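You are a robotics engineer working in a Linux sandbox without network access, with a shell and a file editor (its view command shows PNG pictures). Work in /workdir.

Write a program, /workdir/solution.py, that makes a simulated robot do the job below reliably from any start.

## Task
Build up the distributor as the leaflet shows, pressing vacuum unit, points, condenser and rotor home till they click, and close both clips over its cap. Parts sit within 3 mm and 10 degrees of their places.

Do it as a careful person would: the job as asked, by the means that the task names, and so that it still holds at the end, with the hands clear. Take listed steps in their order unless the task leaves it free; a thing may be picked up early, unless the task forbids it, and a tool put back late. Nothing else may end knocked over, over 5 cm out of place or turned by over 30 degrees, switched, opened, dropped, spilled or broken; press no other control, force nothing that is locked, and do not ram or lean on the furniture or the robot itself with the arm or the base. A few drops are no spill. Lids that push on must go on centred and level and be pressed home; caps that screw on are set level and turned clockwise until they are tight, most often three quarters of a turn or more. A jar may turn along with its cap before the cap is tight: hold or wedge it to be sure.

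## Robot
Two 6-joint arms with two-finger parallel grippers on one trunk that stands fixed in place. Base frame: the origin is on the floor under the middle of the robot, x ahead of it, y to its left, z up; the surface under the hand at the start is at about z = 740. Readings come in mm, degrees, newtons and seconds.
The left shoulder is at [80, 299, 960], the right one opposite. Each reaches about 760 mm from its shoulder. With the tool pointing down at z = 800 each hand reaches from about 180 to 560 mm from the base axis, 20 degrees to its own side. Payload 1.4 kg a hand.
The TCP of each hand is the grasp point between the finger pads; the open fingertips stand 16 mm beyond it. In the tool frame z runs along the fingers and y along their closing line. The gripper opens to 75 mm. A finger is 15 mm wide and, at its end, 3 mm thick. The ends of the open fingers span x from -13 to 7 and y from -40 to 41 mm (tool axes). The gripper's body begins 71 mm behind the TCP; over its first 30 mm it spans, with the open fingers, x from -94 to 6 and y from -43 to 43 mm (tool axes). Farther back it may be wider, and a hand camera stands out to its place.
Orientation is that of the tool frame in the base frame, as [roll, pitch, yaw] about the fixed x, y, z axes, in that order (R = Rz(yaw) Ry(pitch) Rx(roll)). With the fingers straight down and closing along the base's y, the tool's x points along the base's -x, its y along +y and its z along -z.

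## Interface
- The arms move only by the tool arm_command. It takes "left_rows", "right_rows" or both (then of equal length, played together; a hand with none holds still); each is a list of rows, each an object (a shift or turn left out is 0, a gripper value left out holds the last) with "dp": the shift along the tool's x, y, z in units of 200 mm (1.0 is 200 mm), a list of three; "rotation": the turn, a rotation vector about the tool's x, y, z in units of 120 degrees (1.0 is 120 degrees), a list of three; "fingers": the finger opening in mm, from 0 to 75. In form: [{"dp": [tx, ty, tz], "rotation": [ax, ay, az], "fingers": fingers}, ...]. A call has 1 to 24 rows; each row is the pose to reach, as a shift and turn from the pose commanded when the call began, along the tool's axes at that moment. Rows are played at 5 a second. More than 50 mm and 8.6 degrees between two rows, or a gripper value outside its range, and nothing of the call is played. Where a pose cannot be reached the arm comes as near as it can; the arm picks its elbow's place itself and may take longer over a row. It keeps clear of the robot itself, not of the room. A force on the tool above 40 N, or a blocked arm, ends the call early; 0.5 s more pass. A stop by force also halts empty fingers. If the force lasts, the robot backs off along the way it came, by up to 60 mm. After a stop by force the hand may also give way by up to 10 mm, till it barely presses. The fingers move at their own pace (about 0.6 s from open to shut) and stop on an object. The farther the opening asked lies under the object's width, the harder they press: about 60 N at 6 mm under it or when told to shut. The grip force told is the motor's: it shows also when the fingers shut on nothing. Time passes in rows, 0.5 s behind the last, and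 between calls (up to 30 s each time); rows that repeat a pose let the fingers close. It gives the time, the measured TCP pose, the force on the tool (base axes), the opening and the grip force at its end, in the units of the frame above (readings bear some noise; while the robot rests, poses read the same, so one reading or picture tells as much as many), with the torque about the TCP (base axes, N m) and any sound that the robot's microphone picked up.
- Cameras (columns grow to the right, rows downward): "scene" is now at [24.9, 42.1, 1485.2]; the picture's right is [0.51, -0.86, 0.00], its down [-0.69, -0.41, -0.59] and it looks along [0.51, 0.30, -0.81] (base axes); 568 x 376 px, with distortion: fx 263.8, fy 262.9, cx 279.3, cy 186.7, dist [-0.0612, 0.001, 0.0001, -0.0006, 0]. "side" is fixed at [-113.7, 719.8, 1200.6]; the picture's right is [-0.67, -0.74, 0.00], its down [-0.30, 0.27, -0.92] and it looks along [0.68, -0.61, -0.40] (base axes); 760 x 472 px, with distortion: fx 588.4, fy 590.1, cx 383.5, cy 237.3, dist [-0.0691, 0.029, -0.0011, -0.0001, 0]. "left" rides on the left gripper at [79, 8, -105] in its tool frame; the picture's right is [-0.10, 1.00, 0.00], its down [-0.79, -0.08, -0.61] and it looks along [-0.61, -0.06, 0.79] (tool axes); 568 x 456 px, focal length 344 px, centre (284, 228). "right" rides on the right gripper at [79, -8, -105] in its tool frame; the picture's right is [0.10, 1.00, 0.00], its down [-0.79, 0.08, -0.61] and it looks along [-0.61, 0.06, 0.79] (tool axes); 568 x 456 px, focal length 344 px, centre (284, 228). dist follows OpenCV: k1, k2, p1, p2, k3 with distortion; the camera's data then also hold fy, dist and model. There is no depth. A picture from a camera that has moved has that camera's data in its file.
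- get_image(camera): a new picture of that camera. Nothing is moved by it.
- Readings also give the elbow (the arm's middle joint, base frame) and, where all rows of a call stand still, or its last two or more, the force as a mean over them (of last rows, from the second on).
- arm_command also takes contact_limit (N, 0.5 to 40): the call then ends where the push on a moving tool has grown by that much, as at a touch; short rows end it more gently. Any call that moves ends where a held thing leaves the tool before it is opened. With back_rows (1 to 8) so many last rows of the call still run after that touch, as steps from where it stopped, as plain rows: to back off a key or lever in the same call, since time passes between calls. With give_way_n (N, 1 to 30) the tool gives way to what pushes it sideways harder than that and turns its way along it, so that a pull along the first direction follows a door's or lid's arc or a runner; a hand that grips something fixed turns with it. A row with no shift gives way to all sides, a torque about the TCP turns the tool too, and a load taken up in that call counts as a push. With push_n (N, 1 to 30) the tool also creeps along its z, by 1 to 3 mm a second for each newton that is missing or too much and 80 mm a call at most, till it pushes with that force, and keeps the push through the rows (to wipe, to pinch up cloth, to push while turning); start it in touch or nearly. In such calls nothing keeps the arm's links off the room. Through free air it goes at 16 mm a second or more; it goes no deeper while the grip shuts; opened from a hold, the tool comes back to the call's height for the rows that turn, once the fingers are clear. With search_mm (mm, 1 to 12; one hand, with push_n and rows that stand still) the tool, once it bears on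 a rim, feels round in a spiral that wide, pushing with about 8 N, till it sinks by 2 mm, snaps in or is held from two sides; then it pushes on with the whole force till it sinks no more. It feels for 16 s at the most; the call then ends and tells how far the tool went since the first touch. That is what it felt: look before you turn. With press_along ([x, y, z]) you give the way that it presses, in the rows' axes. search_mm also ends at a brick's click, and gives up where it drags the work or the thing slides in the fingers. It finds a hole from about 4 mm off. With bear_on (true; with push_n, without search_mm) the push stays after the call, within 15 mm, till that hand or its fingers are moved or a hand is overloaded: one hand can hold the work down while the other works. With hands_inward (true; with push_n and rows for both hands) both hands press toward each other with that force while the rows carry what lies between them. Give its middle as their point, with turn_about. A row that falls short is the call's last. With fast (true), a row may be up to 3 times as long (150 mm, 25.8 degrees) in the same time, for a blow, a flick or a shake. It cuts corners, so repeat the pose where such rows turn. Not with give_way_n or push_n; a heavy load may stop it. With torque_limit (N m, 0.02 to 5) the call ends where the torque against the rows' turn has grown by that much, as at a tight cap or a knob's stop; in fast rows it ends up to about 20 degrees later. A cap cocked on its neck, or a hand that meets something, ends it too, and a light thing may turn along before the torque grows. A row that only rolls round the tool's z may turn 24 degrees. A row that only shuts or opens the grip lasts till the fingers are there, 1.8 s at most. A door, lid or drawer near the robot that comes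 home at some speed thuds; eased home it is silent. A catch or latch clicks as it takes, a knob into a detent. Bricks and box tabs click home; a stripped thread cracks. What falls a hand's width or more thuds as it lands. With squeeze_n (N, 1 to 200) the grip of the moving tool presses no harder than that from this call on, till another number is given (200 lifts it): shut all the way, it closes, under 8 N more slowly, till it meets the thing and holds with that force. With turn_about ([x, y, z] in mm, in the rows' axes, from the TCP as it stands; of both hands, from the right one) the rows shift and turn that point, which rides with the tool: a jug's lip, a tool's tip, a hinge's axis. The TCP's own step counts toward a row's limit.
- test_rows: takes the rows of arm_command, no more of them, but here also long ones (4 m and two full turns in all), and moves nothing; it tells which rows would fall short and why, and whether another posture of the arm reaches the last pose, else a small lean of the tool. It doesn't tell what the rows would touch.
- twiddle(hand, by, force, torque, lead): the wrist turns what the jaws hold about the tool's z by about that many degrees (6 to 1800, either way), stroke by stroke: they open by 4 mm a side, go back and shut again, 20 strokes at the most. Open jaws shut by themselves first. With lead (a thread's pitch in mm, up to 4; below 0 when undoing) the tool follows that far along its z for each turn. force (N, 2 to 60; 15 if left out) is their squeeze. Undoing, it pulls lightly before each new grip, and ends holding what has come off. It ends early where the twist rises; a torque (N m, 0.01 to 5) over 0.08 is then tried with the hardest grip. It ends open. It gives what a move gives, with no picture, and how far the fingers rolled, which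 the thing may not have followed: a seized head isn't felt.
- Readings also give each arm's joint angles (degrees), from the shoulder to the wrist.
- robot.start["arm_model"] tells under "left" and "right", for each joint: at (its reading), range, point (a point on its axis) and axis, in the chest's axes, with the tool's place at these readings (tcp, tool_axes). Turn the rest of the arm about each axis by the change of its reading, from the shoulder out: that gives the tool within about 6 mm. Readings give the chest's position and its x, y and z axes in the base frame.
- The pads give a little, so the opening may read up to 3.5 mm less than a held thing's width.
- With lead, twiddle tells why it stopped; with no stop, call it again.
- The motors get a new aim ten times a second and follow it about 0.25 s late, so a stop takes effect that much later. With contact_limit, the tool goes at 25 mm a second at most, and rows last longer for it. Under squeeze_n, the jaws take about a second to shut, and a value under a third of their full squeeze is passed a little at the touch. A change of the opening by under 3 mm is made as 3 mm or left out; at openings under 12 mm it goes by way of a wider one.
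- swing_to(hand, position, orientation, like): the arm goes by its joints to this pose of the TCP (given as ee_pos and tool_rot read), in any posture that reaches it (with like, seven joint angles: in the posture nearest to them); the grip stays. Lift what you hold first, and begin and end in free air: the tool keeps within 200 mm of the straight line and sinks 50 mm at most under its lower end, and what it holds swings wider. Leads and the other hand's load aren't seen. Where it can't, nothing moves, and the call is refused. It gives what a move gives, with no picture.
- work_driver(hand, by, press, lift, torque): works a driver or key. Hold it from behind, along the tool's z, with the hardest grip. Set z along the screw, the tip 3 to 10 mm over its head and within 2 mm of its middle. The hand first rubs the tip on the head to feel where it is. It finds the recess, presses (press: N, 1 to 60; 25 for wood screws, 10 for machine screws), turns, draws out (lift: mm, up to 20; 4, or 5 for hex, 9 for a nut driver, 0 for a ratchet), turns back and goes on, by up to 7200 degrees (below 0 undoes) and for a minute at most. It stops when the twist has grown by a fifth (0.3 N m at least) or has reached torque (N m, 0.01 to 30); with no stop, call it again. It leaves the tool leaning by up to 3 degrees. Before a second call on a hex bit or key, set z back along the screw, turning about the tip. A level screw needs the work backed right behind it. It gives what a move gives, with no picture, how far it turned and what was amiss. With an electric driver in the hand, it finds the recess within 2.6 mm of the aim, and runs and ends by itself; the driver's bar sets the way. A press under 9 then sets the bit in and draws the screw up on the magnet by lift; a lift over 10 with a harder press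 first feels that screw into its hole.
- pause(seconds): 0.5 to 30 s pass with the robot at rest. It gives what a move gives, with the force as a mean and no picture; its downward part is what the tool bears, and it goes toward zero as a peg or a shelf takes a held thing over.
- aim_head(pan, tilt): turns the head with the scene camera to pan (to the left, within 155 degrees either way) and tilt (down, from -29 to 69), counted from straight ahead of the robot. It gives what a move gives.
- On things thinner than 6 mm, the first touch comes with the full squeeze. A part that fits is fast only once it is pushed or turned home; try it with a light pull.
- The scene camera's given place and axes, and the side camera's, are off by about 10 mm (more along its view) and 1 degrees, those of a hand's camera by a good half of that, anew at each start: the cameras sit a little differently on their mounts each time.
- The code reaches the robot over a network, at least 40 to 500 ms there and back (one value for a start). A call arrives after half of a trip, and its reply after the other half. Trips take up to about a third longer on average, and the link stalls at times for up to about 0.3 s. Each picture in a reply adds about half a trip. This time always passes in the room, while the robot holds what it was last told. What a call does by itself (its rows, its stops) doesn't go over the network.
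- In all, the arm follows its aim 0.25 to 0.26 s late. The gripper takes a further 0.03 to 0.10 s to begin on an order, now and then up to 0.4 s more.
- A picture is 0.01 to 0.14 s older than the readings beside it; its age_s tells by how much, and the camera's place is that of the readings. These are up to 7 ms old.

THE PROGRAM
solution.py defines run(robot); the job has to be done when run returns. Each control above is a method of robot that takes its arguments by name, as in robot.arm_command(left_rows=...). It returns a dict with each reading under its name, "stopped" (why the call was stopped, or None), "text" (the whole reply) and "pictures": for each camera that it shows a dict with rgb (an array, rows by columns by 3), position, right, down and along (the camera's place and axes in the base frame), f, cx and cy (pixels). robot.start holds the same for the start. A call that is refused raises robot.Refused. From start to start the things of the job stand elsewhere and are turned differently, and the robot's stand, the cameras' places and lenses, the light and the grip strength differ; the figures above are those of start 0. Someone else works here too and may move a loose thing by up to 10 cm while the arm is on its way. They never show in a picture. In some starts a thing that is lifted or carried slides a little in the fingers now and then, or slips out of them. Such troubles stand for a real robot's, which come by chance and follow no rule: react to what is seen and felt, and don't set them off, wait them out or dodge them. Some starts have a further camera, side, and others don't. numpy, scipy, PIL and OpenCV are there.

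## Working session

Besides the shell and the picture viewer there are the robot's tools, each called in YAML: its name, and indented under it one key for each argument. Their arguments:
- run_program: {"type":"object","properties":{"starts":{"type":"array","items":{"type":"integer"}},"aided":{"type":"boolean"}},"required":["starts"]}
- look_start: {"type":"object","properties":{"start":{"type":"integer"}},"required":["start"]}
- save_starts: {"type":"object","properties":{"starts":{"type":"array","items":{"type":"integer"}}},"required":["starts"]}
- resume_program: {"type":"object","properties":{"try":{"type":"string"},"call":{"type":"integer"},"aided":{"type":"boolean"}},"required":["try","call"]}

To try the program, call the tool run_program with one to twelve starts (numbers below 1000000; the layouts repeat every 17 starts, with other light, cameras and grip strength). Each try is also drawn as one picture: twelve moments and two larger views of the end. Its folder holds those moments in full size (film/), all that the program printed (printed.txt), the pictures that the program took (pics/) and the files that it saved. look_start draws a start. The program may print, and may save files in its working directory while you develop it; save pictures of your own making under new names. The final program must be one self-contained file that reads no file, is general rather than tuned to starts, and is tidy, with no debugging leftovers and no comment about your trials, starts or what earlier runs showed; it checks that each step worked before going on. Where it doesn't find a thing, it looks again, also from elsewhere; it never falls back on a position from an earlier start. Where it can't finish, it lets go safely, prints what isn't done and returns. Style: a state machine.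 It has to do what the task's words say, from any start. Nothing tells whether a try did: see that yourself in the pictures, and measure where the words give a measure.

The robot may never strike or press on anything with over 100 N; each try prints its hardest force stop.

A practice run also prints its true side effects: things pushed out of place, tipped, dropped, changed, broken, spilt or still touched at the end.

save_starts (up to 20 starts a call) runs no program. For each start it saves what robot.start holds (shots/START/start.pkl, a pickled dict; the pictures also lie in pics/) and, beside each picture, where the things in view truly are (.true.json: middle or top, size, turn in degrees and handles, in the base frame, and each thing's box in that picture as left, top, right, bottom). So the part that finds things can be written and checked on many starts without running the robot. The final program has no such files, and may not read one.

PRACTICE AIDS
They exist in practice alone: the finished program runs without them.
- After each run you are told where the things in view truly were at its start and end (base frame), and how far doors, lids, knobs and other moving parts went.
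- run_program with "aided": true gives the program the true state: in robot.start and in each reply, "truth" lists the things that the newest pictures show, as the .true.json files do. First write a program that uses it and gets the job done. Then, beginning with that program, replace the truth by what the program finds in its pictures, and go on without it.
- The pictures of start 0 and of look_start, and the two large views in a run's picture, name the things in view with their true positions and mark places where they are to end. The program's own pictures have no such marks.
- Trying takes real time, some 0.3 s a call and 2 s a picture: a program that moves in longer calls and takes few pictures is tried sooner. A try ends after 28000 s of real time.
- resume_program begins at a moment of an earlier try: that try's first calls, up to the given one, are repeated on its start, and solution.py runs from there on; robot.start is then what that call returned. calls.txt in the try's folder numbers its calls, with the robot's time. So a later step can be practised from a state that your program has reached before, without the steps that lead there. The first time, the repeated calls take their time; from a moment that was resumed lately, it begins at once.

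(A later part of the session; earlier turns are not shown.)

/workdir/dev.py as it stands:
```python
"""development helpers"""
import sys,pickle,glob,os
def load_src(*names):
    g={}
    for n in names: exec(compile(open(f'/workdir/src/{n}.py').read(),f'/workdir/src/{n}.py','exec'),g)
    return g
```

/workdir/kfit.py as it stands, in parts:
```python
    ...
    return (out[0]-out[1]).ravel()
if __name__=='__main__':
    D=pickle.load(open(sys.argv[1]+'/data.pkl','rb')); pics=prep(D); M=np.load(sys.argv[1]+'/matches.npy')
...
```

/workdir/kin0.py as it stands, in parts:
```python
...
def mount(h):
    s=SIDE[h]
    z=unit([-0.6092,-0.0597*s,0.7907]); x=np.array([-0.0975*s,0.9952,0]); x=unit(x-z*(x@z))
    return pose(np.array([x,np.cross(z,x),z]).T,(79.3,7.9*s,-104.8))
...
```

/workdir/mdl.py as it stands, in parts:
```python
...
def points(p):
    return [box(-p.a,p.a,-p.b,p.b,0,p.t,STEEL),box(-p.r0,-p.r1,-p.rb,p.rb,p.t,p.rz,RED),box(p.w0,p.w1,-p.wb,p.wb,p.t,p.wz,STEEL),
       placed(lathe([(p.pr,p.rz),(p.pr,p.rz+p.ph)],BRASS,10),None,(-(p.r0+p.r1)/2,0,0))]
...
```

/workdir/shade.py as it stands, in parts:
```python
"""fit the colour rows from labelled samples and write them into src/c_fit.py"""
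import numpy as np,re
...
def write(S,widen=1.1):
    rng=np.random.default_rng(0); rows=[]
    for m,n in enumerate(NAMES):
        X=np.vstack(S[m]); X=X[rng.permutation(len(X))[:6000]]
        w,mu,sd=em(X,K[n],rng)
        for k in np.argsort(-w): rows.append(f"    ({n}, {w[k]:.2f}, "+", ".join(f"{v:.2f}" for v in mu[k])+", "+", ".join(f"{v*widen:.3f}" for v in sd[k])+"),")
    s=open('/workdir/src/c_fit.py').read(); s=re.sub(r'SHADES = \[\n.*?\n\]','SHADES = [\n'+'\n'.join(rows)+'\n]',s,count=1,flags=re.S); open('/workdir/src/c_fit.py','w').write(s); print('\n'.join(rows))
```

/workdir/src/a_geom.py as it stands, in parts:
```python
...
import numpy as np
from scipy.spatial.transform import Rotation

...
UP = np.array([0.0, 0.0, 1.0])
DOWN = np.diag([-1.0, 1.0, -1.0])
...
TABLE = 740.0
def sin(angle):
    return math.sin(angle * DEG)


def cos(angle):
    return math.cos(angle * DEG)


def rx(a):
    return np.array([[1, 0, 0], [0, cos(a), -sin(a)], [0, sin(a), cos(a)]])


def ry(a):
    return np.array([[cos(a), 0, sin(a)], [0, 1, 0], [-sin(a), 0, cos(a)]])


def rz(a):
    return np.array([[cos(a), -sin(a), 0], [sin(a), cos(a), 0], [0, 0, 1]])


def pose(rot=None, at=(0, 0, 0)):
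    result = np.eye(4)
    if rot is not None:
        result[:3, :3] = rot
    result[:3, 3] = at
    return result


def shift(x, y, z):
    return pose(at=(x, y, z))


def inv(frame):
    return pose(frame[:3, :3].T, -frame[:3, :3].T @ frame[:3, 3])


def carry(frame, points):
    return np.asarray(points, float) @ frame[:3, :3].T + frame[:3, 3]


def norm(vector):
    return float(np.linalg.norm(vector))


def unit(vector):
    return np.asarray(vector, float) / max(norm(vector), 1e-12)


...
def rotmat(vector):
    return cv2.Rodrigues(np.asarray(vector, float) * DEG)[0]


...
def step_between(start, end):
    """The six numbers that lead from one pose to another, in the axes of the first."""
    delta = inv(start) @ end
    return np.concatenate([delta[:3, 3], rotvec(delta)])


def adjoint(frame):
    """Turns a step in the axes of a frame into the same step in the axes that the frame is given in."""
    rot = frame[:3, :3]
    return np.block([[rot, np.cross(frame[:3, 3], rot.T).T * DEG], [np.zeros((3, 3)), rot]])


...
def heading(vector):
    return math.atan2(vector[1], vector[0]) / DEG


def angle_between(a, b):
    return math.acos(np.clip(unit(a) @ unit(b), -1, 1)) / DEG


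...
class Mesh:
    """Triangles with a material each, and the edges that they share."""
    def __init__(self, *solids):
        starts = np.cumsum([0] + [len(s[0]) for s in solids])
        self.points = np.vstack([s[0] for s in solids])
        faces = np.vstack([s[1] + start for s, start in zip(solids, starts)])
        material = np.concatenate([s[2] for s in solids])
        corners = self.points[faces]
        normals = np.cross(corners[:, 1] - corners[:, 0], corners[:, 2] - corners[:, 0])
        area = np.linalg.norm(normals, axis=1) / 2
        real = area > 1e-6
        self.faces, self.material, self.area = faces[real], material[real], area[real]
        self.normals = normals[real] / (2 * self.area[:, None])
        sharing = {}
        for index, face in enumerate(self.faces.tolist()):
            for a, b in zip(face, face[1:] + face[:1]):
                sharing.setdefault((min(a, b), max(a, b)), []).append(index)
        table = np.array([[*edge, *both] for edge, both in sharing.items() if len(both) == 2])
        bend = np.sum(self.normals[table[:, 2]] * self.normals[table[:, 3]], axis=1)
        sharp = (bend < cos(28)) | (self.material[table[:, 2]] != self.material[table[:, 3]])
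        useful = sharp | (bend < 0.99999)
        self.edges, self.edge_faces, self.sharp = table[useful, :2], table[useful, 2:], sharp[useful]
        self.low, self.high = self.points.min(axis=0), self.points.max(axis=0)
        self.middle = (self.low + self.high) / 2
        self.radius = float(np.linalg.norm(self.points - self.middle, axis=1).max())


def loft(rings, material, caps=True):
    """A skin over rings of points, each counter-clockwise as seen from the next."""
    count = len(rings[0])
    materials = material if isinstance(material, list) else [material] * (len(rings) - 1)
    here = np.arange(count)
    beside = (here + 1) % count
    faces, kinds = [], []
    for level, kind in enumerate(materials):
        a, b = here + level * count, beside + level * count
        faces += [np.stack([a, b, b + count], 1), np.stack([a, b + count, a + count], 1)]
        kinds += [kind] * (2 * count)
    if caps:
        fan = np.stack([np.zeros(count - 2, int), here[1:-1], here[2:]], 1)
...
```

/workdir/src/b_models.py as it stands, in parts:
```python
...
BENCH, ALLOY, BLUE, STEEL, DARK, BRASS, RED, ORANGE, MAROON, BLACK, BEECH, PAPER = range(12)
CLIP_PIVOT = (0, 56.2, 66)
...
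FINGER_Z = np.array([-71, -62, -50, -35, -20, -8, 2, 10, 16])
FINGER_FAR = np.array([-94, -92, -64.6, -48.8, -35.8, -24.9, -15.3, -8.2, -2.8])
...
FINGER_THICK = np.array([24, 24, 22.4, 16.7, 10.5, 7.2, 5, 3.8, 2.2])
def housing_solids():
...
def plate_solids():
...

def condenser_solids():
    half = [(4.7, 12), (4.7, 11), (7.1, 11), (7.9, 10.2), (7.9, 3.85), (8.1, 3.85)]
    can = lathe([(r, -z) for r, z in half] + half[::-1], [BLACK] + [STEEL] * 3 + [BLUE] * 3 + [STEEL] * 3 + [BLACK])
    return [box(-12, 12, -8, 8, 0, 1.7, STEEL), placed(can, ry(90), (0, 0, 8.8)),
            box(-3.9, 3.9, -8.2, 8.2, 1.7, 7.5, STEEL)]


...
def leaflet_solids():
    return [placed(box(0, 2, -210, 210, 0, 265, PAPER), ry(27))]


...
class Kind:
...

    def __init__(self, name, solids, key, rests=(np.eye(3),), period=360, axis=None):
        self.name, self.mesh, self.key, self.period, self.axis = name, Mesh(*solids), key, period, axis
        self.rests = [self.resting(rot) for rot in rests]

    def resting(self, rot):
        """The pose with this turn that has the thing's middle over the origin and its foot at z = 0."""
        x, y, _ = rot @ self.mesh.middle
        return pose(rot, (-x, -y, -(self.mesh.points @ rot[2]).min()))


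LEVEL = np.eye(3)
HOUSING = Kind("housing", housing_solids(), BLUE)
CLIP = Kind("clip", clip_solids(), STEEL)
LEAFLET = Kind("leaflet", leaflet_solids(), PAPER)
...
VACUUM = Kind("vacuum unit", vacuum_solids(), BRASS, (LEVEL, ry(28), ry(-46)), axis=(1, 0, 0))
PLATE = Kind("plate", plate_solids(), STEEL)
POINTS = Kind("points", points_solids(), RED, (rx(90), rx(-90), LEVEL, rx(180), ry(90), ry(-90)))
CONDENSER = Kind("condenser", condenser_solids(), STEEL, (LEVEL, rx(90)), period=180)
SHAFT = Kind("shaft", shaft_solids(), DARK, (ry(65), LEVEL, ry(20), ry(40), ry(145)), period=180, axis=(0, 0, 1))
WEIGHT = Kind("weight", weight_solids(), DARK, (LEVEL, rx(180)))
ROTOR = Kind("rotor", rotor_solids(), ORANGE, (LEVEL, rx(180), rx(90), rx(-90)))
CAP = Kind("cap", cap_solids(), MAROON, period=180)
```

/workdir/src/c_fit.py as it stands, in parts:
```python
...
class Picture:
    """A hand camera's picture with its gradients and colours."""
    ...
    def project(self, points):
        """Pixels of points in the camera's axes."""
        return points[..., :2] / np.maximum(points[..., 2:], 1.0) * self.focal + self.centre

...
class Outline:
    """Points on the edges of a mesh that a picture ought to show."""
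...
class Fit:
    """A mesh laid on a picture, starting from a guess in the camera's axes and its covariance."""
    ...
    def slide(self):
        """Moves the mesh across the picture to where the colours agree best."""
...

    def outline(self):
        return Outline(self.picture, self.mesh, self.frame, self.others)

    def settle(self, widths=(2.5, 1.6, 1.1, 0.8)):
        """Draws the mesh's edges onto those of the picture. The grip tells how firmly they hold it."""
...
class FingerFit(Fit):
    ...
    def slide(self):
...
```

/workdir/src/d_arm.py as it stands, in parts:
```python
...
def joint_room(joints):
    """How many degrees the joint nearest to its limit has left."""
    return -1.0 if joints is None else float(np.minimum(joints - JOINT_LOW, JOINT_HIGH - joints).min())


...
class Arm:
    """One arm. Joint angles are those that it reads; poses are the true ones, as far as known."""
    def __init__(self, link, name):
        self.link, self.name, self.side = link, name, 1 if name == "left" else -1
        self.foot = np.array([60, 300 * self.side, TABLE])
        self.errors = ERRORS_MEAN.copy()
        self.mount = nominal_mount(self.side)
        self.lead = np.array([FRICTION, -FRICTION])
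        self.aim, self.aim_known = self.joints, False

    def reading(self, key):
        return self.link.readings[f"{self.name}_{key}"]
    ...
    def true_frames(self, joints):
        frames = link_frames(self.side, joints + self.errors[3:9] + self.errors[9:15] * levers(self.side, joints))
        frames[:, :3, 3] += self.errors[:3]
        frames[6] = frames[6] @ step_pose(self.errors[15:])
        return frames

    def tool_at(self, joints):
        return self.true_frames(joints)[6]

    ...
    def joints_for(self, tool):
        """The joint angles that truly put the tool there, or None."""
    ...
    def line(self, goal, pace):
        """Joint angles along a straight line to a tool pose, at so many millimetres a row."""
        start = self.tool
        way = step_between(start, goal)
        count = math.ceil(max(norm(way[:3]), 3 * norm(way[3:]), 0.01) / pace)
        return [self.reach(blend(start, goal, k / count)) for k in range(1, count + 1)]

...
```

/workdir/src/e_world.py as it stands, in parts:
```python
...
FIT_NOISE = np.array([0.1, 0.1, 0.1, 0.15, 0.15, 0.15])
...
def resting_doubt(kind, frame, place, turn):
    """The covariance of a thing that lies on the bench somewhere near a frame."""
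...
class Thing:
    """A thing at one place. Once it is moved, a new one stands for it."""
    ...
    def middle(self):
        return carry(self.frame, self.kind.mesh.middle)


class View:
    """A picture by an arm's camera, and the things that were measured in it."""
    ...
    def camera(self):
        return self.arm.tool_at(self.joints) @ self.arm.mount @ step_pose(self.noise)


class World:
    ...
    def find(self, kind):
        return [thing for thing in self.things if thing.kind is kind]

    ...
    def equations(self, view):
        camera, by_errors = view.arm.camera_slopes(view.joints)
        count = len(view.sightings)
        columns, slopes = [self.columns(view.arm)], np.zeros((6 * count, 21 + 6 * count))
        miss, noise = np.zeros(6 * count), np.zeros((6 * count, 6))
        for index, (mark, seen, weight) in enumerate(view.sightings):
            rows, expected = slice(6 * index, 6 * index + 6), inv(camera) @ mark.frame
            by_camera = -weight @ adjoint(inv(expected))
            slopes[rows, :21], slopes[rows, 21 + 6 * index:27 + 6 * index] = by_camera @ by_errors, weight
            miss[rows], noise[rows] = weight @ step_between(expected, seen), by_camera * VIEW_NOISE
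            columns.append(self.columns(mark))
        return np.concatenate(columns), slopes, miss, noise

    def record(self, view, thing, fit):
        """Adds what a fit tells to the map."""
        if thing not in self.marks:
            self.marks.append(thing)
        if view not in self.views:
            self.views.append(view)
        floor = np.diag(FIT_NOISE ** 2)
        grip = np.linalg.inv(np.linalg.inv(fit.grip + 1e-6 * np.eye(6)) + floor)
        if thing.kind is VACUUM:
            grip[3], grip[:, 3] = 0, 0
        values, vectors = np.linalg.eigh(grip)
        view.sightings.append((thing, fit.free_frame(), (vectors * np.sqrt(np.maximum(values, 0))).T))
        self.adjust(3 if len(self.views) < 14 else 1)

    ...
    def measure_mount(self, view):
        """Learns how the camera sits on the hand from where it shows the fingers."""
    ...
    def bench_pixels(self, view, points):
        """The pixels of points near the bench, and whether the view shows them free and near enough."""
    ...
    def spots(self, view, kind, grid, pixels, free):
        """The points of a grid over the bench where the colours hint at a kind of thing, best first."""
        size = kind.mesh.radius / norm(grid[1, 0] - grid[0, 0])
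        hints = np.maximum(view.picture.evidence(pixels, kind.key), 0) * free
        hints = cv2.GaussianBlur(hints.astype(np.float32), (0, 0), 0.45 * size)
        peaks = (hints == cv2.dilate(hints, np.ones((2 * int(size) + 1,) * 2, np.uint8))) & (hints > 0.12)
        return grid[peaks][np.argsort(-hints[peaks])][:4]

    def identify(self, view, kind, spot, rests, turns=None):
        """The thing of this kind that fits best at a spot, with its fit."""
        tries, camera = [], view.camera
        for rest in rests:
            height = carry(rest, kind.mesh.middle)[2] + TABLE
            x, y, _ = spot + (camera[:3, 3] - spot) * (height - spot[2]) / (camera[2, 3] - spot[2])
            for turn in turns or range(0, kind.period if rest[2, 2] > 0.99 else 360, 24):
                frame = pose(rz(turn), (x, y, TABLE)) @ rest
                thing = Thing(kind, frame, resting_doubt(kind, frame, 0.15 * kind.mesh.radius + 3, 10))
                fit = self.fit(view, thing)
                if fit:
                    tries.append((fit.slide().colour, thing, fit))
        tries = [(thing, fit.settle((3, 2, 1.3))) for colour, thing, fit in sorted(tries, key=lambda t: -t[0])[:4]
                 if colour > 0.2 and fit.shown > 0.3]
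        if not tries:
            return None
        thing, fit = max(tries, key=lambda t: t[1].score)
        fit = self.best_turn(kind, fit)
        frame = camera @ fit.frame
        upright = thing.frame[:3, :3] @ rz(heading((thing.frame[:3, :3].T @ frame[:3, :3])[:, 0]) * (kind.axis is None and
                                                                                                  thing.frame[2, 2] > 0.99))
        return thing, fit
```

```bash
cd /workdir && python3 - <<'E'
s=open('src/e_world.py').read()
s=s[:s.index('    def identify(')]
s+='''    def identify(self, view, kind, spot, rests):
        """The best fit of a kind of thing that lies at a spot in one of these ways, or None."""
        tries, eye = [], view.camera[:3, 3]
        for rest in rests:
            height = carry(rest, kind.mesh.middle)[2] + TABLE
            x, y, _ = spot + (eye - spot) * (height - spot[2]) / (eye[2] - spot[2])
            for turn in range(0, kind.period if rest[2, 2] > 0.99 else 360, 120 if kind.lookalike < 90 else 22):
                frame = pose(rz(turn), (x, y, TABLE)) @ rest
                fit = self.fit(view, Thing(kind, frame, resting_doubt(kind, frame, 0.15 * kind.mesh.radius + 3, 10)))
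                if fit and fit.slide().colour > 0.2 and fit.shown > 0.3:
                    tries.append(fit)
        tries = [fit.settle((3, 2, 1.3)) for fit in sorted(tries, key=lambda fit: -fit.colour)[:4]]
        return self.best_turn(kind, max(tries, key=lambda fit: fit.score)) if tries else None

    @staticmethod
    def best_turn(kind, fit):
        """Tries the turns about its axis that make a thing look nearly the same."""
        if fit.support < 0.2:
            return fit
        tries = [fit.turned(turn).settle((2, 1.3)) for turn in range(kind.lookalike, kind.period, kind.lookalike)]
        return max([fit] + tries, key=lambda fit: fit.score).settle((1.1, 0.8))

    def add(self, view, kind, fit):
        """Puts a thing that was found on the bench into the map."""
        frame = kind.lying_near(view.camera @ fit.frame)
        self.things.append(Thing(kind, frame, resting_doubt(kind, frame, 30, 20)))
        self.record(view, self.things[-1], fit)
        return self.things[-1]
'''
s=s.replace('''        values, vectors = np.linalg.eigh(grip)
        view.sightings.append((thing, fit.free_frame(), (vectors * np.sqrt(np.maximum(values, 0))).T))
''','''        values, vectors = np.linalg.eigh(grip)
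        view.sightings.append((thing, fit.frame, fit.held_back(), (vectors * np.sqrt(np.maximum(values, 0))).T))
''').replace('(mark, seen, weight) in','(mark, seen, beyond, weight) in').replace('weight @ step_between(expected, seen), by','weight @ (step_between(expected, seen) + beyond), by')
s=s.replace('''        floor = np.diag(FIT_NOISE ** 2)
        grip = np.linalg.inv(np.linalg.inv(fit.grip + 1e-6 * np.eye(6)) + floor)
''','''        grip = np.linalg.inv(np.linalg.inv(fit.grip + 1e-6 * np.eye(6)) + np.diag(FIT_NOISE ** 2))
''')
open('src/e_world.py','w').write(s)
s=open('src/c_fit.py').read()
s=s.replace('''    def outline(self):
        return Outline(self.picture, self.mesh, self.frame, self.others)
''','''    def turned(self, angle):
        """A new fit that starts from this one, turned about the mesh's z."""
        turn = pose(rz(angle))
        back = adjoint(inv(turn))
        fit = Fit(self.picture, self.mesh, self.guess @ turn, back @ self.doubt @ back.T, self.others)
        fit.frame = self.frame @ turn
        return fit

    def held_back(self):
        """The further step that the edges would have asked for without the guess."""
        pull = np.linalg.solve(self.doubt, step_between(self.guess, self.frame))
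        return np.linalg.solve(self.grip + 1e-3 * np.eye(6), pull)

    def outline(self):
        return Outline(self.picture, self.mesh, self.frame, self.others)
''')
open('src/c_fit.py','w').write(s)
s=open('src/b_models.py').read()
s=s.replace('''period=360, axis=None):
        self.name, self.mesh, self.key, self.period, self.axis = name, Mesh(*solids), key, period, axis
''','''period=360, lookalike=360, axis=None):
        self.name, self.mesh, self.key = name, Mesh(*solids), key
        self.period, self.lookalike, self.axis = period, lookalike, axis
''').replace('''min()))


LEVEL''','''min()))

    def lying_near(self, frame):
        """The pose of rest on the bench that is nearest to a frame."""
        rot = frame[:3, :3]
        if self.axis is None:
            up = max((rot @ rest[2, :3] for rest in self.rests), key=lambda up: up[2])
            rot = rotmat(unit(np.cross(up, UP)) * angle_between(up, UP)) @ rot
        return shift(*carry(frame, self.mesh.middle)[:2], TABLE) @ self.resting(rot)


LEVEL''').replace('housing_solids(), BLUE)','housing_solids(), BLUE, lookalike=180)').replace('plate_solids(), STEEL)','plate_solids(), STEEL, lookalike=20)').replace('period=180, axis=(0, 0, 1)','period=180, lookalike=30,\n             axis=(0, 0, 1)').replace('MAROON, period=180)','MAROON, period=180, lookalike=20)')
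open('src/b_models.py','w').write(s)
s=open('src/e_world.py').read()
s=s.replace("120 if kind.lookalike < 90 else 22","120 if kind in (PLATE, CAP) else 22")
open('src/e_world.py','w').write(s)
s=open('src/d_arm.py').read()
s=s.replace("self.aim, self.aim_known = self.joints, False\n\n    def reading","self.aim, self.aim_known, self.load = self.joints, False, None\n\n    def reading")
open('src/d_arm.py','w').write(s)
E
cat > viz.py <<'E'
from dev import *
import cv2,numpy as np
np.set_printoptions(precision=2,suppress=True,linewidth=170)
def crop(rgb,fit,z=None,size=200,label='',outline=True,col=(0,0,255)):
    pic=fit.picture; u=pic.project(fit.mesh.points@fit.frame[:3,:3].T+fit.frame[:3,3]); c=(u.min(0)+u.max(0))/2; h=(u.max(0)-u.min(0)).max()/2*1.25+4; z=size/(2*h)
    M=np.array([[-z,0,size/2+z*c[0]],[0,-z,size/2+z*c[1]]]); im=cv2.warpAffine(np.ascontiguousarray(rgb[:,:,::-1]),M,(size,size),flags=cv2.INTER_CUBIC)
    if outline:
        for p in fit.outline().pixels: cv2.circle(im,tuple(np.round((M@[*p,1])*8).astype(int)),5,col,-1,cv2.LINE_AA,3)
    for k,t in enumerate(label.split('\n')): cv2.putText(im,t,(2,12+13*k),0,.42,(0,0,0),3); cv2.putText(im,t,(2,12+13*k),0,.42,(0,255,255),1)
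    return im
def tile(ims,cols):
    h=max(i.shape[0] for i in ims); w=max(i.shape[1] for i in ims); rows=(len(ims)+cols-1)//cols
    M=np.zeros((rows*h,cols*w,3),np.uint8)
    for k,i in enumerate(ims): M[k//cols*h:k//cols*h+i.shape[0],k%cols*w:k%cols*w+i.shape[1]]=i
    return M
class FakeLink:
    def __init__(s,r): s.readings=r
E
cat > t14.py <<'E'
from viz import *
globals().update(load_src('a_geom','b_models','c_fit','d_arm','e_world'))
ims=[]
for s in map(int,sys.argv[1:]):
    d=pickle.load(open(f'shots/{s}/start.pkl','rb')); link=FakeLink(d); arms=[Arm(link,h) for h in('left','right')]; w=World(arms)
    for a in arms:
        t=time.time(); v=View(a,Picture(d['pictures'][a.name])); w.measure_mount(v); t1=time.time()
        g=np.stack(np.meshgrid(np.arange(200,800,3.),np.arange(-550,550,3.),[TABLE+10]),-1)[:,:,0]; px,free=w.bench_pixels(v,g); t2=time.time()
        n=0
        for kind in (HOUSING,CAP,PLATE,SHAFT,VACUUM,ROTOR,POINTS,WEIGHT,CONDENSER):
            for sp in w.spots(v,kind,g,px,free):
                f=w.identify(v,kind,sp,kind.rests[:2 if kind is POINTS else 1]); n+=1
                if f and f.score>.55: ims.append(crop(d['pictures'][a.name]['rgb'],f,size=130,label=f'{s} {kind.name[:6]}\n{f.support:.2f} {f.colour:.2f} {f.shown:.1f}'))
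        print(s,a.name,w.mounts[a],f'{t1-t:.2f} {t2-t1:.2f} {time.time()-t2:.2f}',n)
cv2.imwrite('v/a.png',tile(ims,12))
E
python3 t14.py 1 3 5 7 9 11
```

```text
1 left [array([-1.22, -1.7 ,  5.09,  0.15, -0.19,  0.15])] 0.23 0.01 4.61 25
1 right [array([ 5.47,  0.11, -7.29, -0.11,  0.18, -0.46])] 0.27 0.01 3.37 21
3 left [array([-3.62,  0.07, -4.09, -0.19,  0.35, -0.45])] 0.28 0.01 2.66 21
3 right [array([ 0.74, -6.93,  0.1 ,  0.25,  0.51,  0.32])] 0.26 0.01 3.55 23
5 left [array([ 3.99, -3.17, -1.65,  0.04,  0.24,  0.26])] 0.25 0.01 4.16 26
5 right [array([ 1.22,  1.49,  1.82, -0.16,  0.15, -0.11])] 0.26 0.01 4.33 26
7 left [array([ 6.77, -1.87, -6.91, -0.05,  0.35, -0.02])] 0.26 0.01 4.46 22
7 right [array([  3.65,  -4.15, -10.59,  -0.28,   0.47,  -0.25])] 0.27 0.01 3.01 19
9 left [array([-11.7 ,  -2.5 ,  -2.59,   0.07,   0.32,   0.32])] 0.29 0.01 4.92 25
9 right [array([-2.99, -3.61, -4.4 ,  0.14, -0.3 , -0.22])] 0.24 0.01 3.86 25
11 left [array([-3.87, -0.  ,  0.47, -0.11, -0.19, -0.28])] 0.24 0.01 3.99 24
11 right [array([-3.78,  0.3 , 11.68, -0.02,  0.15,  0.71])] 0.25 0.01 4.83 30
```

View /workdir/v/a.png

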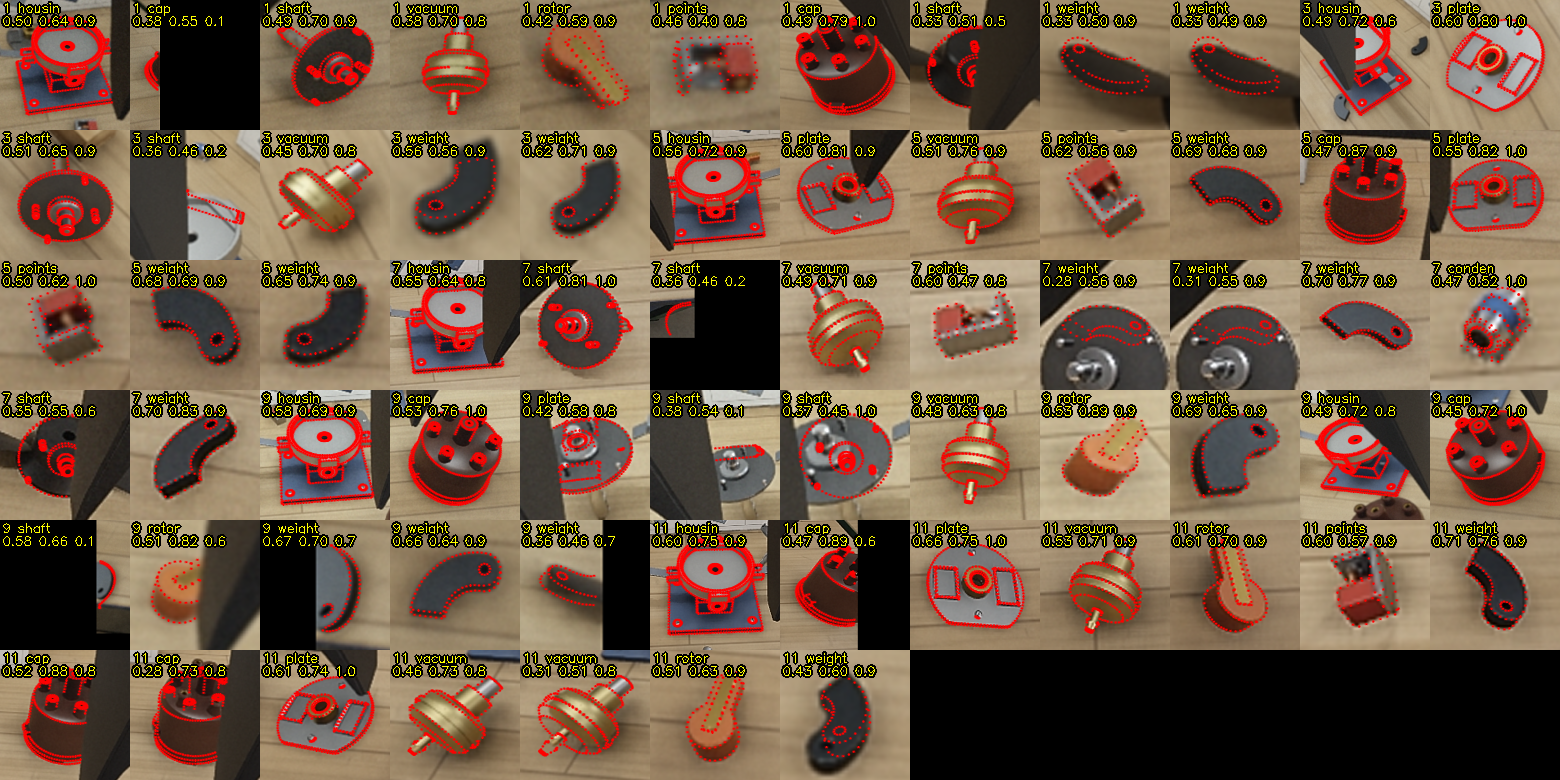

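```bash
cd /workdir && python3 - <<'E'
s=open('src/a_geom.py').read()
s=s.replace('''axis=1).max())


def loft''','''axis=1).max())
        self.clouds = {}

    def cloud(self, pace):
        """Points all over the surface, about so far apart."""
        if pace not in self.clouds:
            random = np.random.default_rng(0)
            count = int(8 * self.area.sum() / pace ** 2)
            corners = self.points[self.faces[random.choice(len(self.area), count, p=self.area / self.area.sum())]]
            points = np.vstack([self.points, np.einsum("nk,nkj->nj", random.dirichlet([1, 1, 1], count), corners)])
            self.clouds[pace] = points[np.unique(np.floor(points / pace), axis=0, return_index=True)[1]]
        return self.clouds[pace]


def loft''').replace("from scipy.spatial.transform","from scipy.spatial import cKDTree\nfrom scipy.spatial.transform")
open('src/a_geom.py','w').write(s)
s=open('src/b_models.py').read()
s=s.replace('''        self.rests = [self.resting(rot) for rot in rests]
''','''        self.rests = [self.resting(rot) for rot in rests]
        self.cloud = self.mesh.cloud(1.2 + self.mesh.radius / 32)
        self.tree = cKDTree(self.cloud)
''').replace('''@ rot
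        return shift''','''@ rot
        elif self is VACUUM:
            rot = rz(heading(rot[:, 0])) @ ry(angle_between(rot[:, 0], UP) - 90)
        return shift''')
open('src/b_models.py','w').write(s)
E
cat > src/f_plan.py <<'E'
# ----------------------------------------------------------------------------------------------
# Planning: room for the hand, routes, viewpoints, grasps and the seats of the parts
# ----------------------------------------------------------------------------------------------

HAND_CORNERS = np.array([[x, side * thick, z] for z, far, thick in zip(FINGER_Z, FINGER_FAR, FINGER_THICK)
                         for x in (far, FINGER_NEAR) for side in (-1, 1)])
CAMERA_MIDDLE, CAMERA_RADIUS = np.array([84, 0, -112]), 25


def box_gap(points, low, high):
    return np.linalg.norm(np.maximum(np.maximum(low - points, points - high), 0), axis=1)


def hand_gap(points, opening):
    """The least distance from the hand to points in the tool's axes."""
    x, y, z = points.T
    beside = np.abs(y) - opening / 2
    finger = np.array([np.maximum(0.74 * (np.interp(z, FINGER_Z, FINGER_FAR) - x), x - FINGER_NEAR),
                       np.maximum(-beside, beside - np.interp(z, FINGER_Z, FINGER_THICK)), np.maximum(z - 16, -71 - z)])
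    finger = np.linalg.norm(np.maximum(finger, 0), axis=0) + np.minimum(finger.max(axis=0), 0)
    body = box_gap(points, (-94, -50, -105), (12, 50, -66))
    motor = box_gap(points, (-44, 0, -170), (-44, 0, -105)) - 38
    camera = box_gap(points, (0, -8, CAMERA_MIDDLE[2]), CAMERA_MIDDLE + (0, 8, 0)) - CAMERA_RADIUS
    return float(min(finger.min(), body.min(), motor.min(), camera.min()))


def bench_gap(tool, opening):
    """The height of the hand's lowest point over the bench."""
    corners = HAND_CORNERS + np.sign(HAND_CORNERS * [0, 1, 0]) * opening / 2
    return min((corners @ tool[2, :3]).min(), CAMERA_MIDDLE @ tool[2, :3] - CAMERA_RADIUS) + tool[2, 3] - TABLE


def things_gap(things, tool, opening, enough=30):
    """The least distance from the hand to some things; more than enough is not told apart."""
    gap, back = enough, inv(tool)
    for thing in things:
        if hand_gap(carry(back, thing.middle)[None], opening) < thing.kind.mesh.radius + gap:
            gap = min(gap, hand_gap(carry(back @ thing.frame, thing.kind.cloud), opening))
    return gap


def points_gap(things, points, enough):
    gap = enough
    for thing in things:
        local = carry(inv(thing.frame), points)
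        local = local[box_gap(local, thing.kind.mesh.low, thing.kind.mesh.high) < gap]
        if len(local):
            gap = min(gap, thing.kind.tree.query(local, distance_upper_bound=gap)[0].min())
    return gap


def arm_gap(things, arm, joints, opening, floor=0):
    """The room that the arm and its load have at these joint angles."""
    frames = arm.true_frames(joints)
    tool, forearm = frames[6], np.linspace(frames[2, :3, 3], frames[3, :3, 3], 6)
    gap = min(bench_gap(tool, opening) - floor, things_gap(things, tool, opening),
              points_gap(things, np.vstack([forearm, frames[4, :3, 3]]), 80) - 50)
    if arm.load:
        mesh = arm.load.kind.mesh
        points = carry(tool @ arm.load.frame, mesh.cloud(mesh.radius / 5))
        gap = min(gap, points[:, 2].min() - TABLE - floor, points_gap(things, points, 30))
    return gap


def raised(arm, tool, height):
    """Joint angles that hold the tool so much higher, drawn in as far as the arm's reach demands."""
    inward = unit((arm.foot - tool[:3, 3]) * [1, 1, 0])
    for drawn in np.arange(0, 2.01, 0.125) * height:
        joints = arm.joints_for(shift(*(height * UP + drawn * inward)) @ tool)
        if joint_room(joints) > 1:
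            return joints
    return None


def route(things, arm, goal, floor=0):
    """Joint angles that lead clear of everything to the goal: up, across and down."""
    start, opening = arm.joints, arm.opening
    ends = [(joints, arm.tool_at(joints), arm_gap(things, arm, joints, opening, floor)) for joints in (start, goal)]

    def clear(a, b):
        way = step_between(arm.tool_at(a), arm.tool_at(b))
        for joints in np.linspace(a, b, math.ceil(max(norm(way[:3]) / 15, np.abs(b - a).max() / 5)) + 1)[1:]:
            place = arm.tool_at(joints)[:3, 3]
            needed = min(24, *(gap - 2 + 0.15 * max(norm(place - tool[:3, 3]) - 10, 0) for _, tool, gap in ends))
            if arm_gap(things, arm, joints, opening, floor) < needed:
                return False
        return True

    for level in TABLE + np.arange(0, 361, 40):
        corners = [joints if tool[2, 3] > level else raised(arm, tool, level - tool[2, 3]) for joints, tool, _ in ends]
        if all(corner is not None for corner in corners):
            path = [start, *corners, goal]
            if clear(*corners) and clear(*path[:2]) and clear(*path[2:]):
                return path[1:]
    return None


def viewpoints(things, arm, point, distance, floor=0):
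    """Joint angles from which the arm's camera shows a point clear of the fingers, the best first."""
    found, outward = [], heading(point - arm.foot)
    for turn, tilt in itertools.product(range(-100, 101, 25), (-15, 0, 15, 30, 42)):
        rot = rz(outward + turn) @ ry(-tilt) @ DOWN
        eye = point - distance * rot @ [-sin(19), 0, cos(19)]
        joints = arm.joints_for(pose(rot, eye - rot @ arm.mount[:3, 3]))
        if joint_room(joints) > 4 and arm_gap(things, arm, joints, arm.opening, floor) > 20:
            hidden = points_gap([t for t in things if norm(t.middle - point) > t.kind.mesh.radius],
                                np.linspace(point, eye, 25)[2:], 15) < 15
            found.append((abs(turn) / 100 + abs(tilt - 5) / 30 + 3 * hidden, joints))
    return sorted(found, key=lambda entry: entry[0])


class Grasp:
    """A way to hold a part: the tool's pose in the part's axes."""

    def __init__(self, tool, width, play, cost):
        self.tool, self.width, self.opening, self.cost = tool, width, width + 2 * play, cost


def grasps(kind, middle, width, turns, tilts, depths, play=6, cost=0.0):
    """Grasps that come down on a point, closing along y turned about z and tilted about that line."""
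    found = []
    for turn, tilt, depth in itertools.product(turns, tilts, depths):
        tool = pose(rz(turn) @ ry(tilt) @ DOWN, middle) @ shift(-2, 0, -depth)
        if hand_gap(carry(inv(tool), kind.cloud), width + 2 * play) > 0.9:
            found.append(Grasp(tool, width, play, cost + 0.15 * (depth - depths[0])))
    return found


ROUND, ALL_TILTS = range(0, 360, 15), range(-180, 180, 9)
SOME_TILTS = (0, -10, 10, -20, 20, -30, 30, -40, 40)
GRASPS = {
    VACUUM: grasps(VACUUM, (-36.8, 0, 0), 45.6, (0, 180), range(-60, 61, 6), (4,), play=8),
    PLATE: grasps(PLATE, (0, 0, 13), 23.2, ROUND, SOME_TILTS, (9, 11), play=4),
    POINTS: grasps(POINTS, (0, 0, 9.5), 28, (90, 270), ALL_TILTS, (9, 11, 13))
    + grasps(POINTS, (-8.5, 0, 9.5), 13.6, (0, 180), ALL_TILTS, (11, 13), cost=1),
    CONDENSER: grasps(CONDENSER, (0, 0, 9), 24, (90, 270), ALL_TILTS, (10, 12))
    + grasps(CONDENSER, (0, 0, 8.8), 16.4, (0, 180), range(-50, 51, 10), (11, 13), cost=1),
    SHAFT: grasps(SHAFT, (0, 0, 88), 11.6, ROUND, range(-60, 61, 10), (7, 10), play=4),
    WEIGHT: sum((grasps(WEIGHT, (22 * cos(a), 22 * sin(a), 5.5), 15.3, (a + 90, a + 270), SOME_TILTS, (12, 13.5), 5,
                        abs(a - 40) / 40) for a in (25, 40, 55, 70)), []),
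    ROTOR: grasps(ROTOR, (0, 0, 9.5), 24, ROUND, SOME_TILTS, (9, 12)),
    CAP: grasps(CAP, (0, 0, 89), 17.2, ROUND, SOME_TILTS, (3, 8), play=5),
}


class Seat:
    """Where a part belongs on its base, from which way it comes and how deep it goes in."""

    def __init__(self, kind, base, frames, depth, way=-UP, clicks=False, let_go=0.0):
        self.kind, self.base, self.frames, self.depth, self.way = kind, base, frames, depth, np.array(way, float)
        self.clicks, self.let_go = clicks, let_go


def turns_at(place, turns):
    return [pose(rz(turn), place) for turn in turns]


SEATS = [
    Seat(VACUUM, HOUSING, [shift(-30.8, 0, 54)], 12.7, way=(1, 0, 0), clicks=True),
    Seat(PLATE, HOUSING, [shift(0, 0, 74)], 10),
    Seat(POINTS, PLATE, [shift(0, 25.5, 4)], 4.4, clicks=True),
    Seat(CONDENSER, PLATE, turns_at((0, -25.5, 4), (0, 180)), 4.4, clicks=True),
    Seat(SHAFT, HOUSING, turns_at((0, 0, 39.3), ROUND), 52.7),
    Seat(SHAFT, HOUSING, turns_at((0, 0, 33), (0, 180)), 59),
    Seat(WEIGHT, SHAFT, turns_at((0, 0, 72), (90,)), 11.3, let_go=5),
    Seat(WEIGHT, SHAFT, turns_at((0, 0, 72), (270,)), 11.3, let_go=5),
    Seat(ROTOR, SHAFT, turns_at((0, 0, 84.3), (270,)), 9.7, clicks=True),
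    Seat(CAP, HOUSING, turns_at((0, 0, 78), (0, 180)), 6),
]


class Move:
    """A part's way from where it lies: the arm, the grasp and the frame that it is taken to."""

    def __init__(self, arm, grasp, goal, final):
        self.arm, self.grasp, self.goal, self.final = arm, grasp, goal, final


class Planner:
    """Finds a grasp that serves both where a part lies and at its seat, or else a stop between."""

    def __init__(self, world, part, seat, base, bench):
        self.arms, self.part, self.seat, self.base, self.bench = world.arms, part, seat, base, bench
        self.others = [thing for thing in world.things if thing is not part]
        self.way = base.frame[:3, :3] @ seat.way

    @staticmethod
    def strain(arm, tool, rise):
        """How awkward a tool pose is for an arm that must also get there from a rise away."""
        joints = arm.joints_for(tool)
        if joint_room(joints) < 3 or joint_room(arm.joints_for(shift(*rise) @ tool)) < 1:
            return math.inf
        return (angle_between(tool[:3, 2], -UP) / 35) ** 2 + max(0, 1 - joint_room(joints) / 15) * 2

    def on_bench(self, frame, choices, slack=0.0):
        """The cost of each of these pairs of an arm and a grasp with the part at a frame, if it works."""
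        costs = {}
        for arm, grasp in choices:
            tool = frame @ grasp.tool
            if tool[2, 2] < -0.5 and abs(tool[2, 1]) < 0.2 and bench_gap(tool, grasp.opening) > 1 - slack:
                cost = self.strain(arm, tool, 12 * UP) + grasp.cost + 5 * abs(tool[2, 1])
                if cost < math.inf:
                    costs[arm, grasp] = cost
        return costs

    def room(self, tool, opening, rise):
        return min(things_gap(self.others, shift(*(share * rise)) @ tool, opening, 8) for share in (0, 0.5, 1))

    def picks(self, frame, choices):
        costs = {}
        for (arm, grasp), cost in self.on_bench(frame, choices).items():
            room = self.room(frame @ grasp.tool, grasp.opening, 40 * UP)
            if room > 1.5:
                costs[arm, grasp] = cost + (8 - room) / 4
        return costs

    def seatings(self, choices):
        """The cost and the seat's frame for each pair of an arm and a grasp that can seat the part."""
        found, rise = {}, -self.way * (self.seat.depth + 12)
        for arm, grasp in choices:
            options = []
            for frame in self.seat.frames:
                goal = self.base.frame @ frame
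                tool = shift(*(-self.way * self.seat.let_go)) @ goal @ grasp.tool
                if tool[2, 2] < -0.5 and bench_gap(tool, grasp.opening) > 4:
                    blind = max(0, angle_between(tool[:3, :3] @ arm.mount[:3, 2], -UP) - 60) / 12
                    options.append((self.strain(arm, tool, rise) + blind + grasp.cost, tool, goal))
            for cost, tool, goal in sorted(options, key=lambda option: option[0])[:4]:
                room = self.room(tool, grasp.width + 2, rise) if cost < math.inf else 0
                if room > 0.8:
                    found[arm, grasp] = cost + max(0, 4 - room) / 2, goal
                    break
        return found

    def stops(self):
        """Frames on free bench where the part may be let go, each with the frame that it comes to rest in."""
        kind = self.part.kind
        now = kind.lying_near(self.part.frame)
        ways = [(now[:3, :3], now[:3, :3])]
        if kind in (POINTS, CONDENSER, ROTOR):
            for rest in (rest[:3, :3] for rest in kind.rests if abs(rest[2, :3] @ now[2, :3]) < 0.5):
                ways.append((rest @ rotmat(unit(np.cross(now[2, :3], rest[2])) * 24), rest))
        for spot, (held, rest), turn in itertools.product(self.bench, ways, range(0, 360, 30)):
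            yield [pose(rz(turn), spot) @ kind.resting(rot) for rot in (held, rest)]

    def plan(self):
        choices = list(itertools.product(self.arms, GRASPS[self.part.kind]))
        picks = self.picks(self.part.frame, choices)
        direct = [(picks[choice] + cost, Move(*choice, goal, True))
                  for choice, (cost, goal) in self.seatings(picks).items()]
        if not picks or direct and min(cost for cost, _ in direct) < 7:
            return min(direct, key=lambda option: option[0], default=(0, None))[1]
        seatings = self.seatings(choices)
        seatings = dict(sorted(seatings.items(), key=lambda item: item[1][0])[:60])
        options, picks = direct, dict(sorted(picks.items(), key=lambda item: item[1])[:60])
        for held, rest in self.stops():
            puts = self.on_bench(held, picks)
            if puts:
                put = min(puts, key=lambda choice: puts[choice] + picks[choice])
                onward = [cost + seatings[choice][0] for choice, cost in self.on_bench(rest, seatings).items()]
                cost = 5 + puts[put] + picks[put] + (np.mean(sorted(onward)[:5]) if len(onward) > 2 else 30)
                if cost < min((cost for cost, _ in options), default=math.inf):
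                    if self.picks(held, [put]) and self.room(held @ put[1].tool, put[1].opening, 40 * UP) > 7:
                        options.append((cost, Move(*put, held, False)))
        return min(options, key=lambda option: option[0], default=(0, None))[1]
E
python3 - <<'E'
import json,glob,pickle
for s in (9,11,3):
    T={}
    for f in glob.glob(f'/workdir/shots/{s}/pics/*.true.json'):
        d=json.load(open(f))
        for t in (d if isinstance(d,list) else d.get('things',[])):
            if 'shaft' in t['name'] or 'leaflet' in t['name'] or 'weight' in t['name'] or 'vacuum' in t['name'] or 'points' in t['name']: T[t['name']]={k:v for k,v in t.items() if k!='box'}
    for v in T.values(): print(s,v)
E
cat tab.py
```

```text
9 {'name': 'distributor shaft', 'centre': [496.0, 262.0, 787.0], 'size': [70.0, 70.0, 94.0], 'yaw': 164.0, 'tilt': 0, 'foot_top_z': [740.0, 834.0]}
9 {'name': 'advance weight', 'centre': [338.0, -113.0, 744.0], 'size': [32.0, 37.0, 9.0], 'yaw': -5.0, 'tilt': 0, 'foot_top_z': [740.0, 749.0]}
9 {'name': 'vacuum unit', 'centre': [326.0, 190.0, 763.0], 'size': [45.0, 45.0, 63.0], 'yaw': -101.0, 'tilt': 90, 'foot_top_z': [740.0, 785.0]}
9 {'name': 'breaker points', 'centre': [644.0, 190.0, 747.0], 'size': [14.0, 28.0, 17.0], 'yaw': 119.0, 'tilt': 90, 'foot_top_z': [740.0, 754.0]}
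11 {'name': 'distributor shaft', 'centre': [570.0, 137.0, 780.0], 'size': [70.0, 70.0, 94.0], 'yaw': -180.0, 'tilt': 35, 'foot_top_z': [715.0, 846.0]}
11 {'name': 'advance weight', 'centre': [341.0, -31.0, 744.0], 'size': [32.0, 37.0, 9.0], 'yaw': -91.0, 'tilt': 0, 'foot_top_z': [740.0, 749.0]}
11 {'name': 'vacuum unit', 'centre': [401.0, 251.0, 763.0], 'size': [45.0, 45.0, 63.0], 'yaw': -114.0, 'tilt': 90, 'foot_top_z': [740.0, 785.0]}
11 {'name': 'breaker points', 'centre': [515.0, 494.0, 747.0], 'size': [14.0, 28.0, 17.0], 'yaw': -66.0, 'tilt': 90, 'foot_top_z': [740.0, 754.0]}
3 {'name': 'distributor shaft', 'centre': [381.0, -463.0, 762.0], 'size': [70.0, 70.0, 94.0], 'yaw': -88.0, 'tilt': 65, 'foot_top_z': [710.0, 814.0]}
3 {'name': 'advance weight', 'centre': [418.0, -291.0, 744.0], 'size': [32.0, 37.0, 9.0], 'yaw': 76.0, 'tilt': 0, 'foot_top_z': [740.0, 749.0]}
3 {'name': 'vacuum unit', 'centre': [496.0, -79.0, 763.0], 'size': [45.0, 45.0, 63.0], 'yaw': -117.0, 'tilt': 90, 'foot_top_z': [740.0, 785.0]}
3 {'name': 'breaker points', 'centre': [724.0, -183.0, 747.0], 'size': [14.0, 28.0, 17.0], 'yaw': -75.0, 'tilt': 90, 'foot_top_z': [740.0, 754.0]}
3 {'name': 'distributor leaflet', 'centre': [641.0, -517.0, 873.0], 'size': [420.0, 193.0, 265.0], 'yaw': -135.0, 'tilt': 0, 'foot_top_z': [740.0, 1005.0]}
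import json,glob,pickle
for s in range(17):
    th={}
    for c in ['scene','side','left','right']:
        try: d=json.load(open(f'shots/{s}/pics/000_{c}.true.json'))
        except: print('no',c); continue
        for t in d['things']:
            th[(t['name'],tuple(t['centre']))]=t
    st=pickle.load(open(f'shots/{s}/start.pkl','rb'))
    print('---',s,st['left_ee_pos'],st['right_ee_pos'],st['head pan, tilt'])
    for k,t in sorted(th.items()):
        print('  ',t['name'],t['centre'],t.get('yaw'),t.get('tilt'),t.get('pivot',''))
```

```bash
cd /workdir && sed -i 's/box(0, 2, -210, 210, 0, 265, PAPER)/box(0, 2, -210, 210, 0, 297, PAPER)/' src/b_models.py && cat > t15.py <<'E'
from viz import *
import json,time
t=time.time(); globals().update(load_src('a_geom','b_models','c_fit','d_arm','e_world','f_plan')); print('load',time.time()-t,{k.name:(len(k.cloud),len(g)) for k,g in GRASPS.items()},len(HOUSING.cloud),len(LEAFLET.cloud))
KN={'advance weight':WEIGHT,'breaker plate':PLATE,'breaker points':POINTS,'condenser':CONDENSER,'distributor cap':CAP,'distributor shaft':SHAFT,'rotor':ROTOR,'vacuum unit':VACUUM}
def layout(s):
    th={}
    for f in glob.glob(f'shots/{s}/pics/*.true.json'):
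        for t in json.load(open(f))['things']: th[t['name'],tuple(t['centre'])]=t
    return list(th.values())
def clip_frame(h,side,a): return h@pose(rz(0 if side>0 else 180))@pose(rx(-a),CLIP_PIVOT)
def build(s,rng):
    d=pickle.load(open(f'shots/{s}/start.pkl','rb')); link=FakeLink(d); w=World([Arm(link,h) for h in('left','right')]); L=layout(s)
    l=[np.array(t['pivot']) for t in L if t['name']=='left spring clip'][0]; r=[np.array(t['pivot']) for t in L if t['name']=='right spring clip'][0]
    H=pose(rz(heading(l-r)-90),(*((l+r)/2)[:2],TABLE)); w.things+=[Thing(HOUSING,H)]+[Thing(CLIP,clip_frame(H,k,75)) for k in(1,-1)]
    lf=[t for t in L if 'distributor leaflet' in t['name']]
    w.things.append(Thing(LEAFLET,pose(rz(lf[0]['yaw']+90),(*lf[0]['centre'][:2],TABLE))@shift(-96,0,0) if lf else H@shift(150,0,0)))
    for t in L:
        if t['name'] in KN:
            k=KN[t['name']]; yaw=t['yaw']+90 if k not in(ROTOR,WEIGHT) else t['yaw']
            w.things.append(Thing(k,pose(rz(yaw+(rng.choice([0,180]) if k in(SHAFT,POINTS) else 0)),(*t['centre'][:2],TABLE))@k.rests[1 if k is SHAFT and t['tilt']<10 else 0]))
    return w,H
def bench(w,H,part):
    g=carry(H,[(x,y,0) for x in range(-170,60,25) for y in range(-380,381,25)]); g=g[g[:,0]>270]
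    g=np.array([p for p in g if points_gap([t for t in w.things if t is not part],p[None]+[0,0,15],100)>part.kind.mesh.radius+45])
    return np.unique([g[np.linalg.norm(g[:,:2]-a,axis=1).argmin()] for a in[(360,0),(400,150),(400,-150),(400,300),(400,-300),part.middle[:2]]],axis=0)
if __name__=='__main__':
  for s in map(int,sys.argv[1:]):
    w,H=build(s,np.random.default_rng(s)); out=[]; T=time.time(); seated=[]
    for seat in SEATS:
        c=[t for t in w.find(seat.kind) if t not in seated or seat.kind is SHAFT]
        if not c: out.append(seat.kind.name[:4]+'?'); part=Thing(seat.kind,w.find(seat.base)[0].frame@seat.frames[0]); w.things.append(part); seated.append(part); continue
        part=c[0]; base=w.find(seat.base)[0]; o=seat.kind.name[:4]+':'
        for k in range(4):
            m=Planner(w,part,seat,base,bench(w,H,part)).plan()
            if m is None: o+='FAIL'; break
            tl=lambda F:f"{angle_between((F@m.grasp.tool)[:3,2],-UP)*np.sign((F@m.grasp.tool)[2,0]*-1):.0f}"
            o+=f"{m.arm.name[0].upper()}{tl(part.frame)}/{tl(m.goal)}"+('' if m.final else '>'); part.frame=m.goal if m.final else seat.kind.lying_near(m.goal)
            if m.final: break
        if m is None or not m.final: part.frame=base.frame@seat.frames[0]
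        seated.append(part); out.append(o)
    print(s,' '.join(out),f'{time.time()-T:.0f}s',flush=True)
E
(python3 t15.py 0 1 2 3 4 5 6 7 8 > /tmp/a.txt 2>&1 & python3 t15.py 9 10 11 12 13 14 15 16 > /tmp/b.txt 2>&1; wait); cat /tmp/a.txt /tmp/b.txt
```

```text
load 1.4069581031799316 {'vacuum unit': (1703, 42), 'plate': (2039, 108), 'points': (622, 400), 'condenser': (736, 204), 'shaft': (1800, 457), 'weight': (621, 90), 'rotor': (987, 190), 'cap': (4013, 406)} 4012 2018
Traceback (most recent call last):
  File "/workdir/t15.py", line 34, in <module>
    m=Planner(w,part,seat,base,bench(w,H,part)).plan()
                               ~~~~~^^^^^^^^^^
  File "/workdir/t15.py", line 25, in bench
    return np.unique([g[np.linalg.norm(g[:,:2]-a,axis=1).argmin()] for a in[(360,0),(400,150),(400,-150),(400,300),(400,-300),part.middle[:2]]],axis=0)
                                       ~^^^^^^
IndexError: too many indices for array: array is 1-dimensional, but 2 were indexed
load 1.4509093761444092 {'vacuum unit': (1703, 42), 'plate': (2039, 108), 'points': (622, 400), 'condenser': (736, 204), 'shaft': (1800, 457), 'weight': (621, 90), 'rotor': (987, 190), 'cap': (4013, 406)} 4012 2018
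Traceback (most recent call last):
  File "/workdir/t15.py", line 34, in <module>
    m=Planner(w,part,seat,base,bench(w,H,part)).plan()
                               ~~~~~^^^^^^^^^^
  File "/workdir/t15.py", line 25, in bench
    return np.unique([g[np.linalg.norm(g[:,:2]-a,axis=1).argmin()] for a in[(360,0),(400,150),(400,-150),(400,300),(400,-300),part.middle[:2]]],axis=0)
                                       ~^^^^^^
IndexError: too many indices for array: array is 1-dimensional, but 2 were indexed
```

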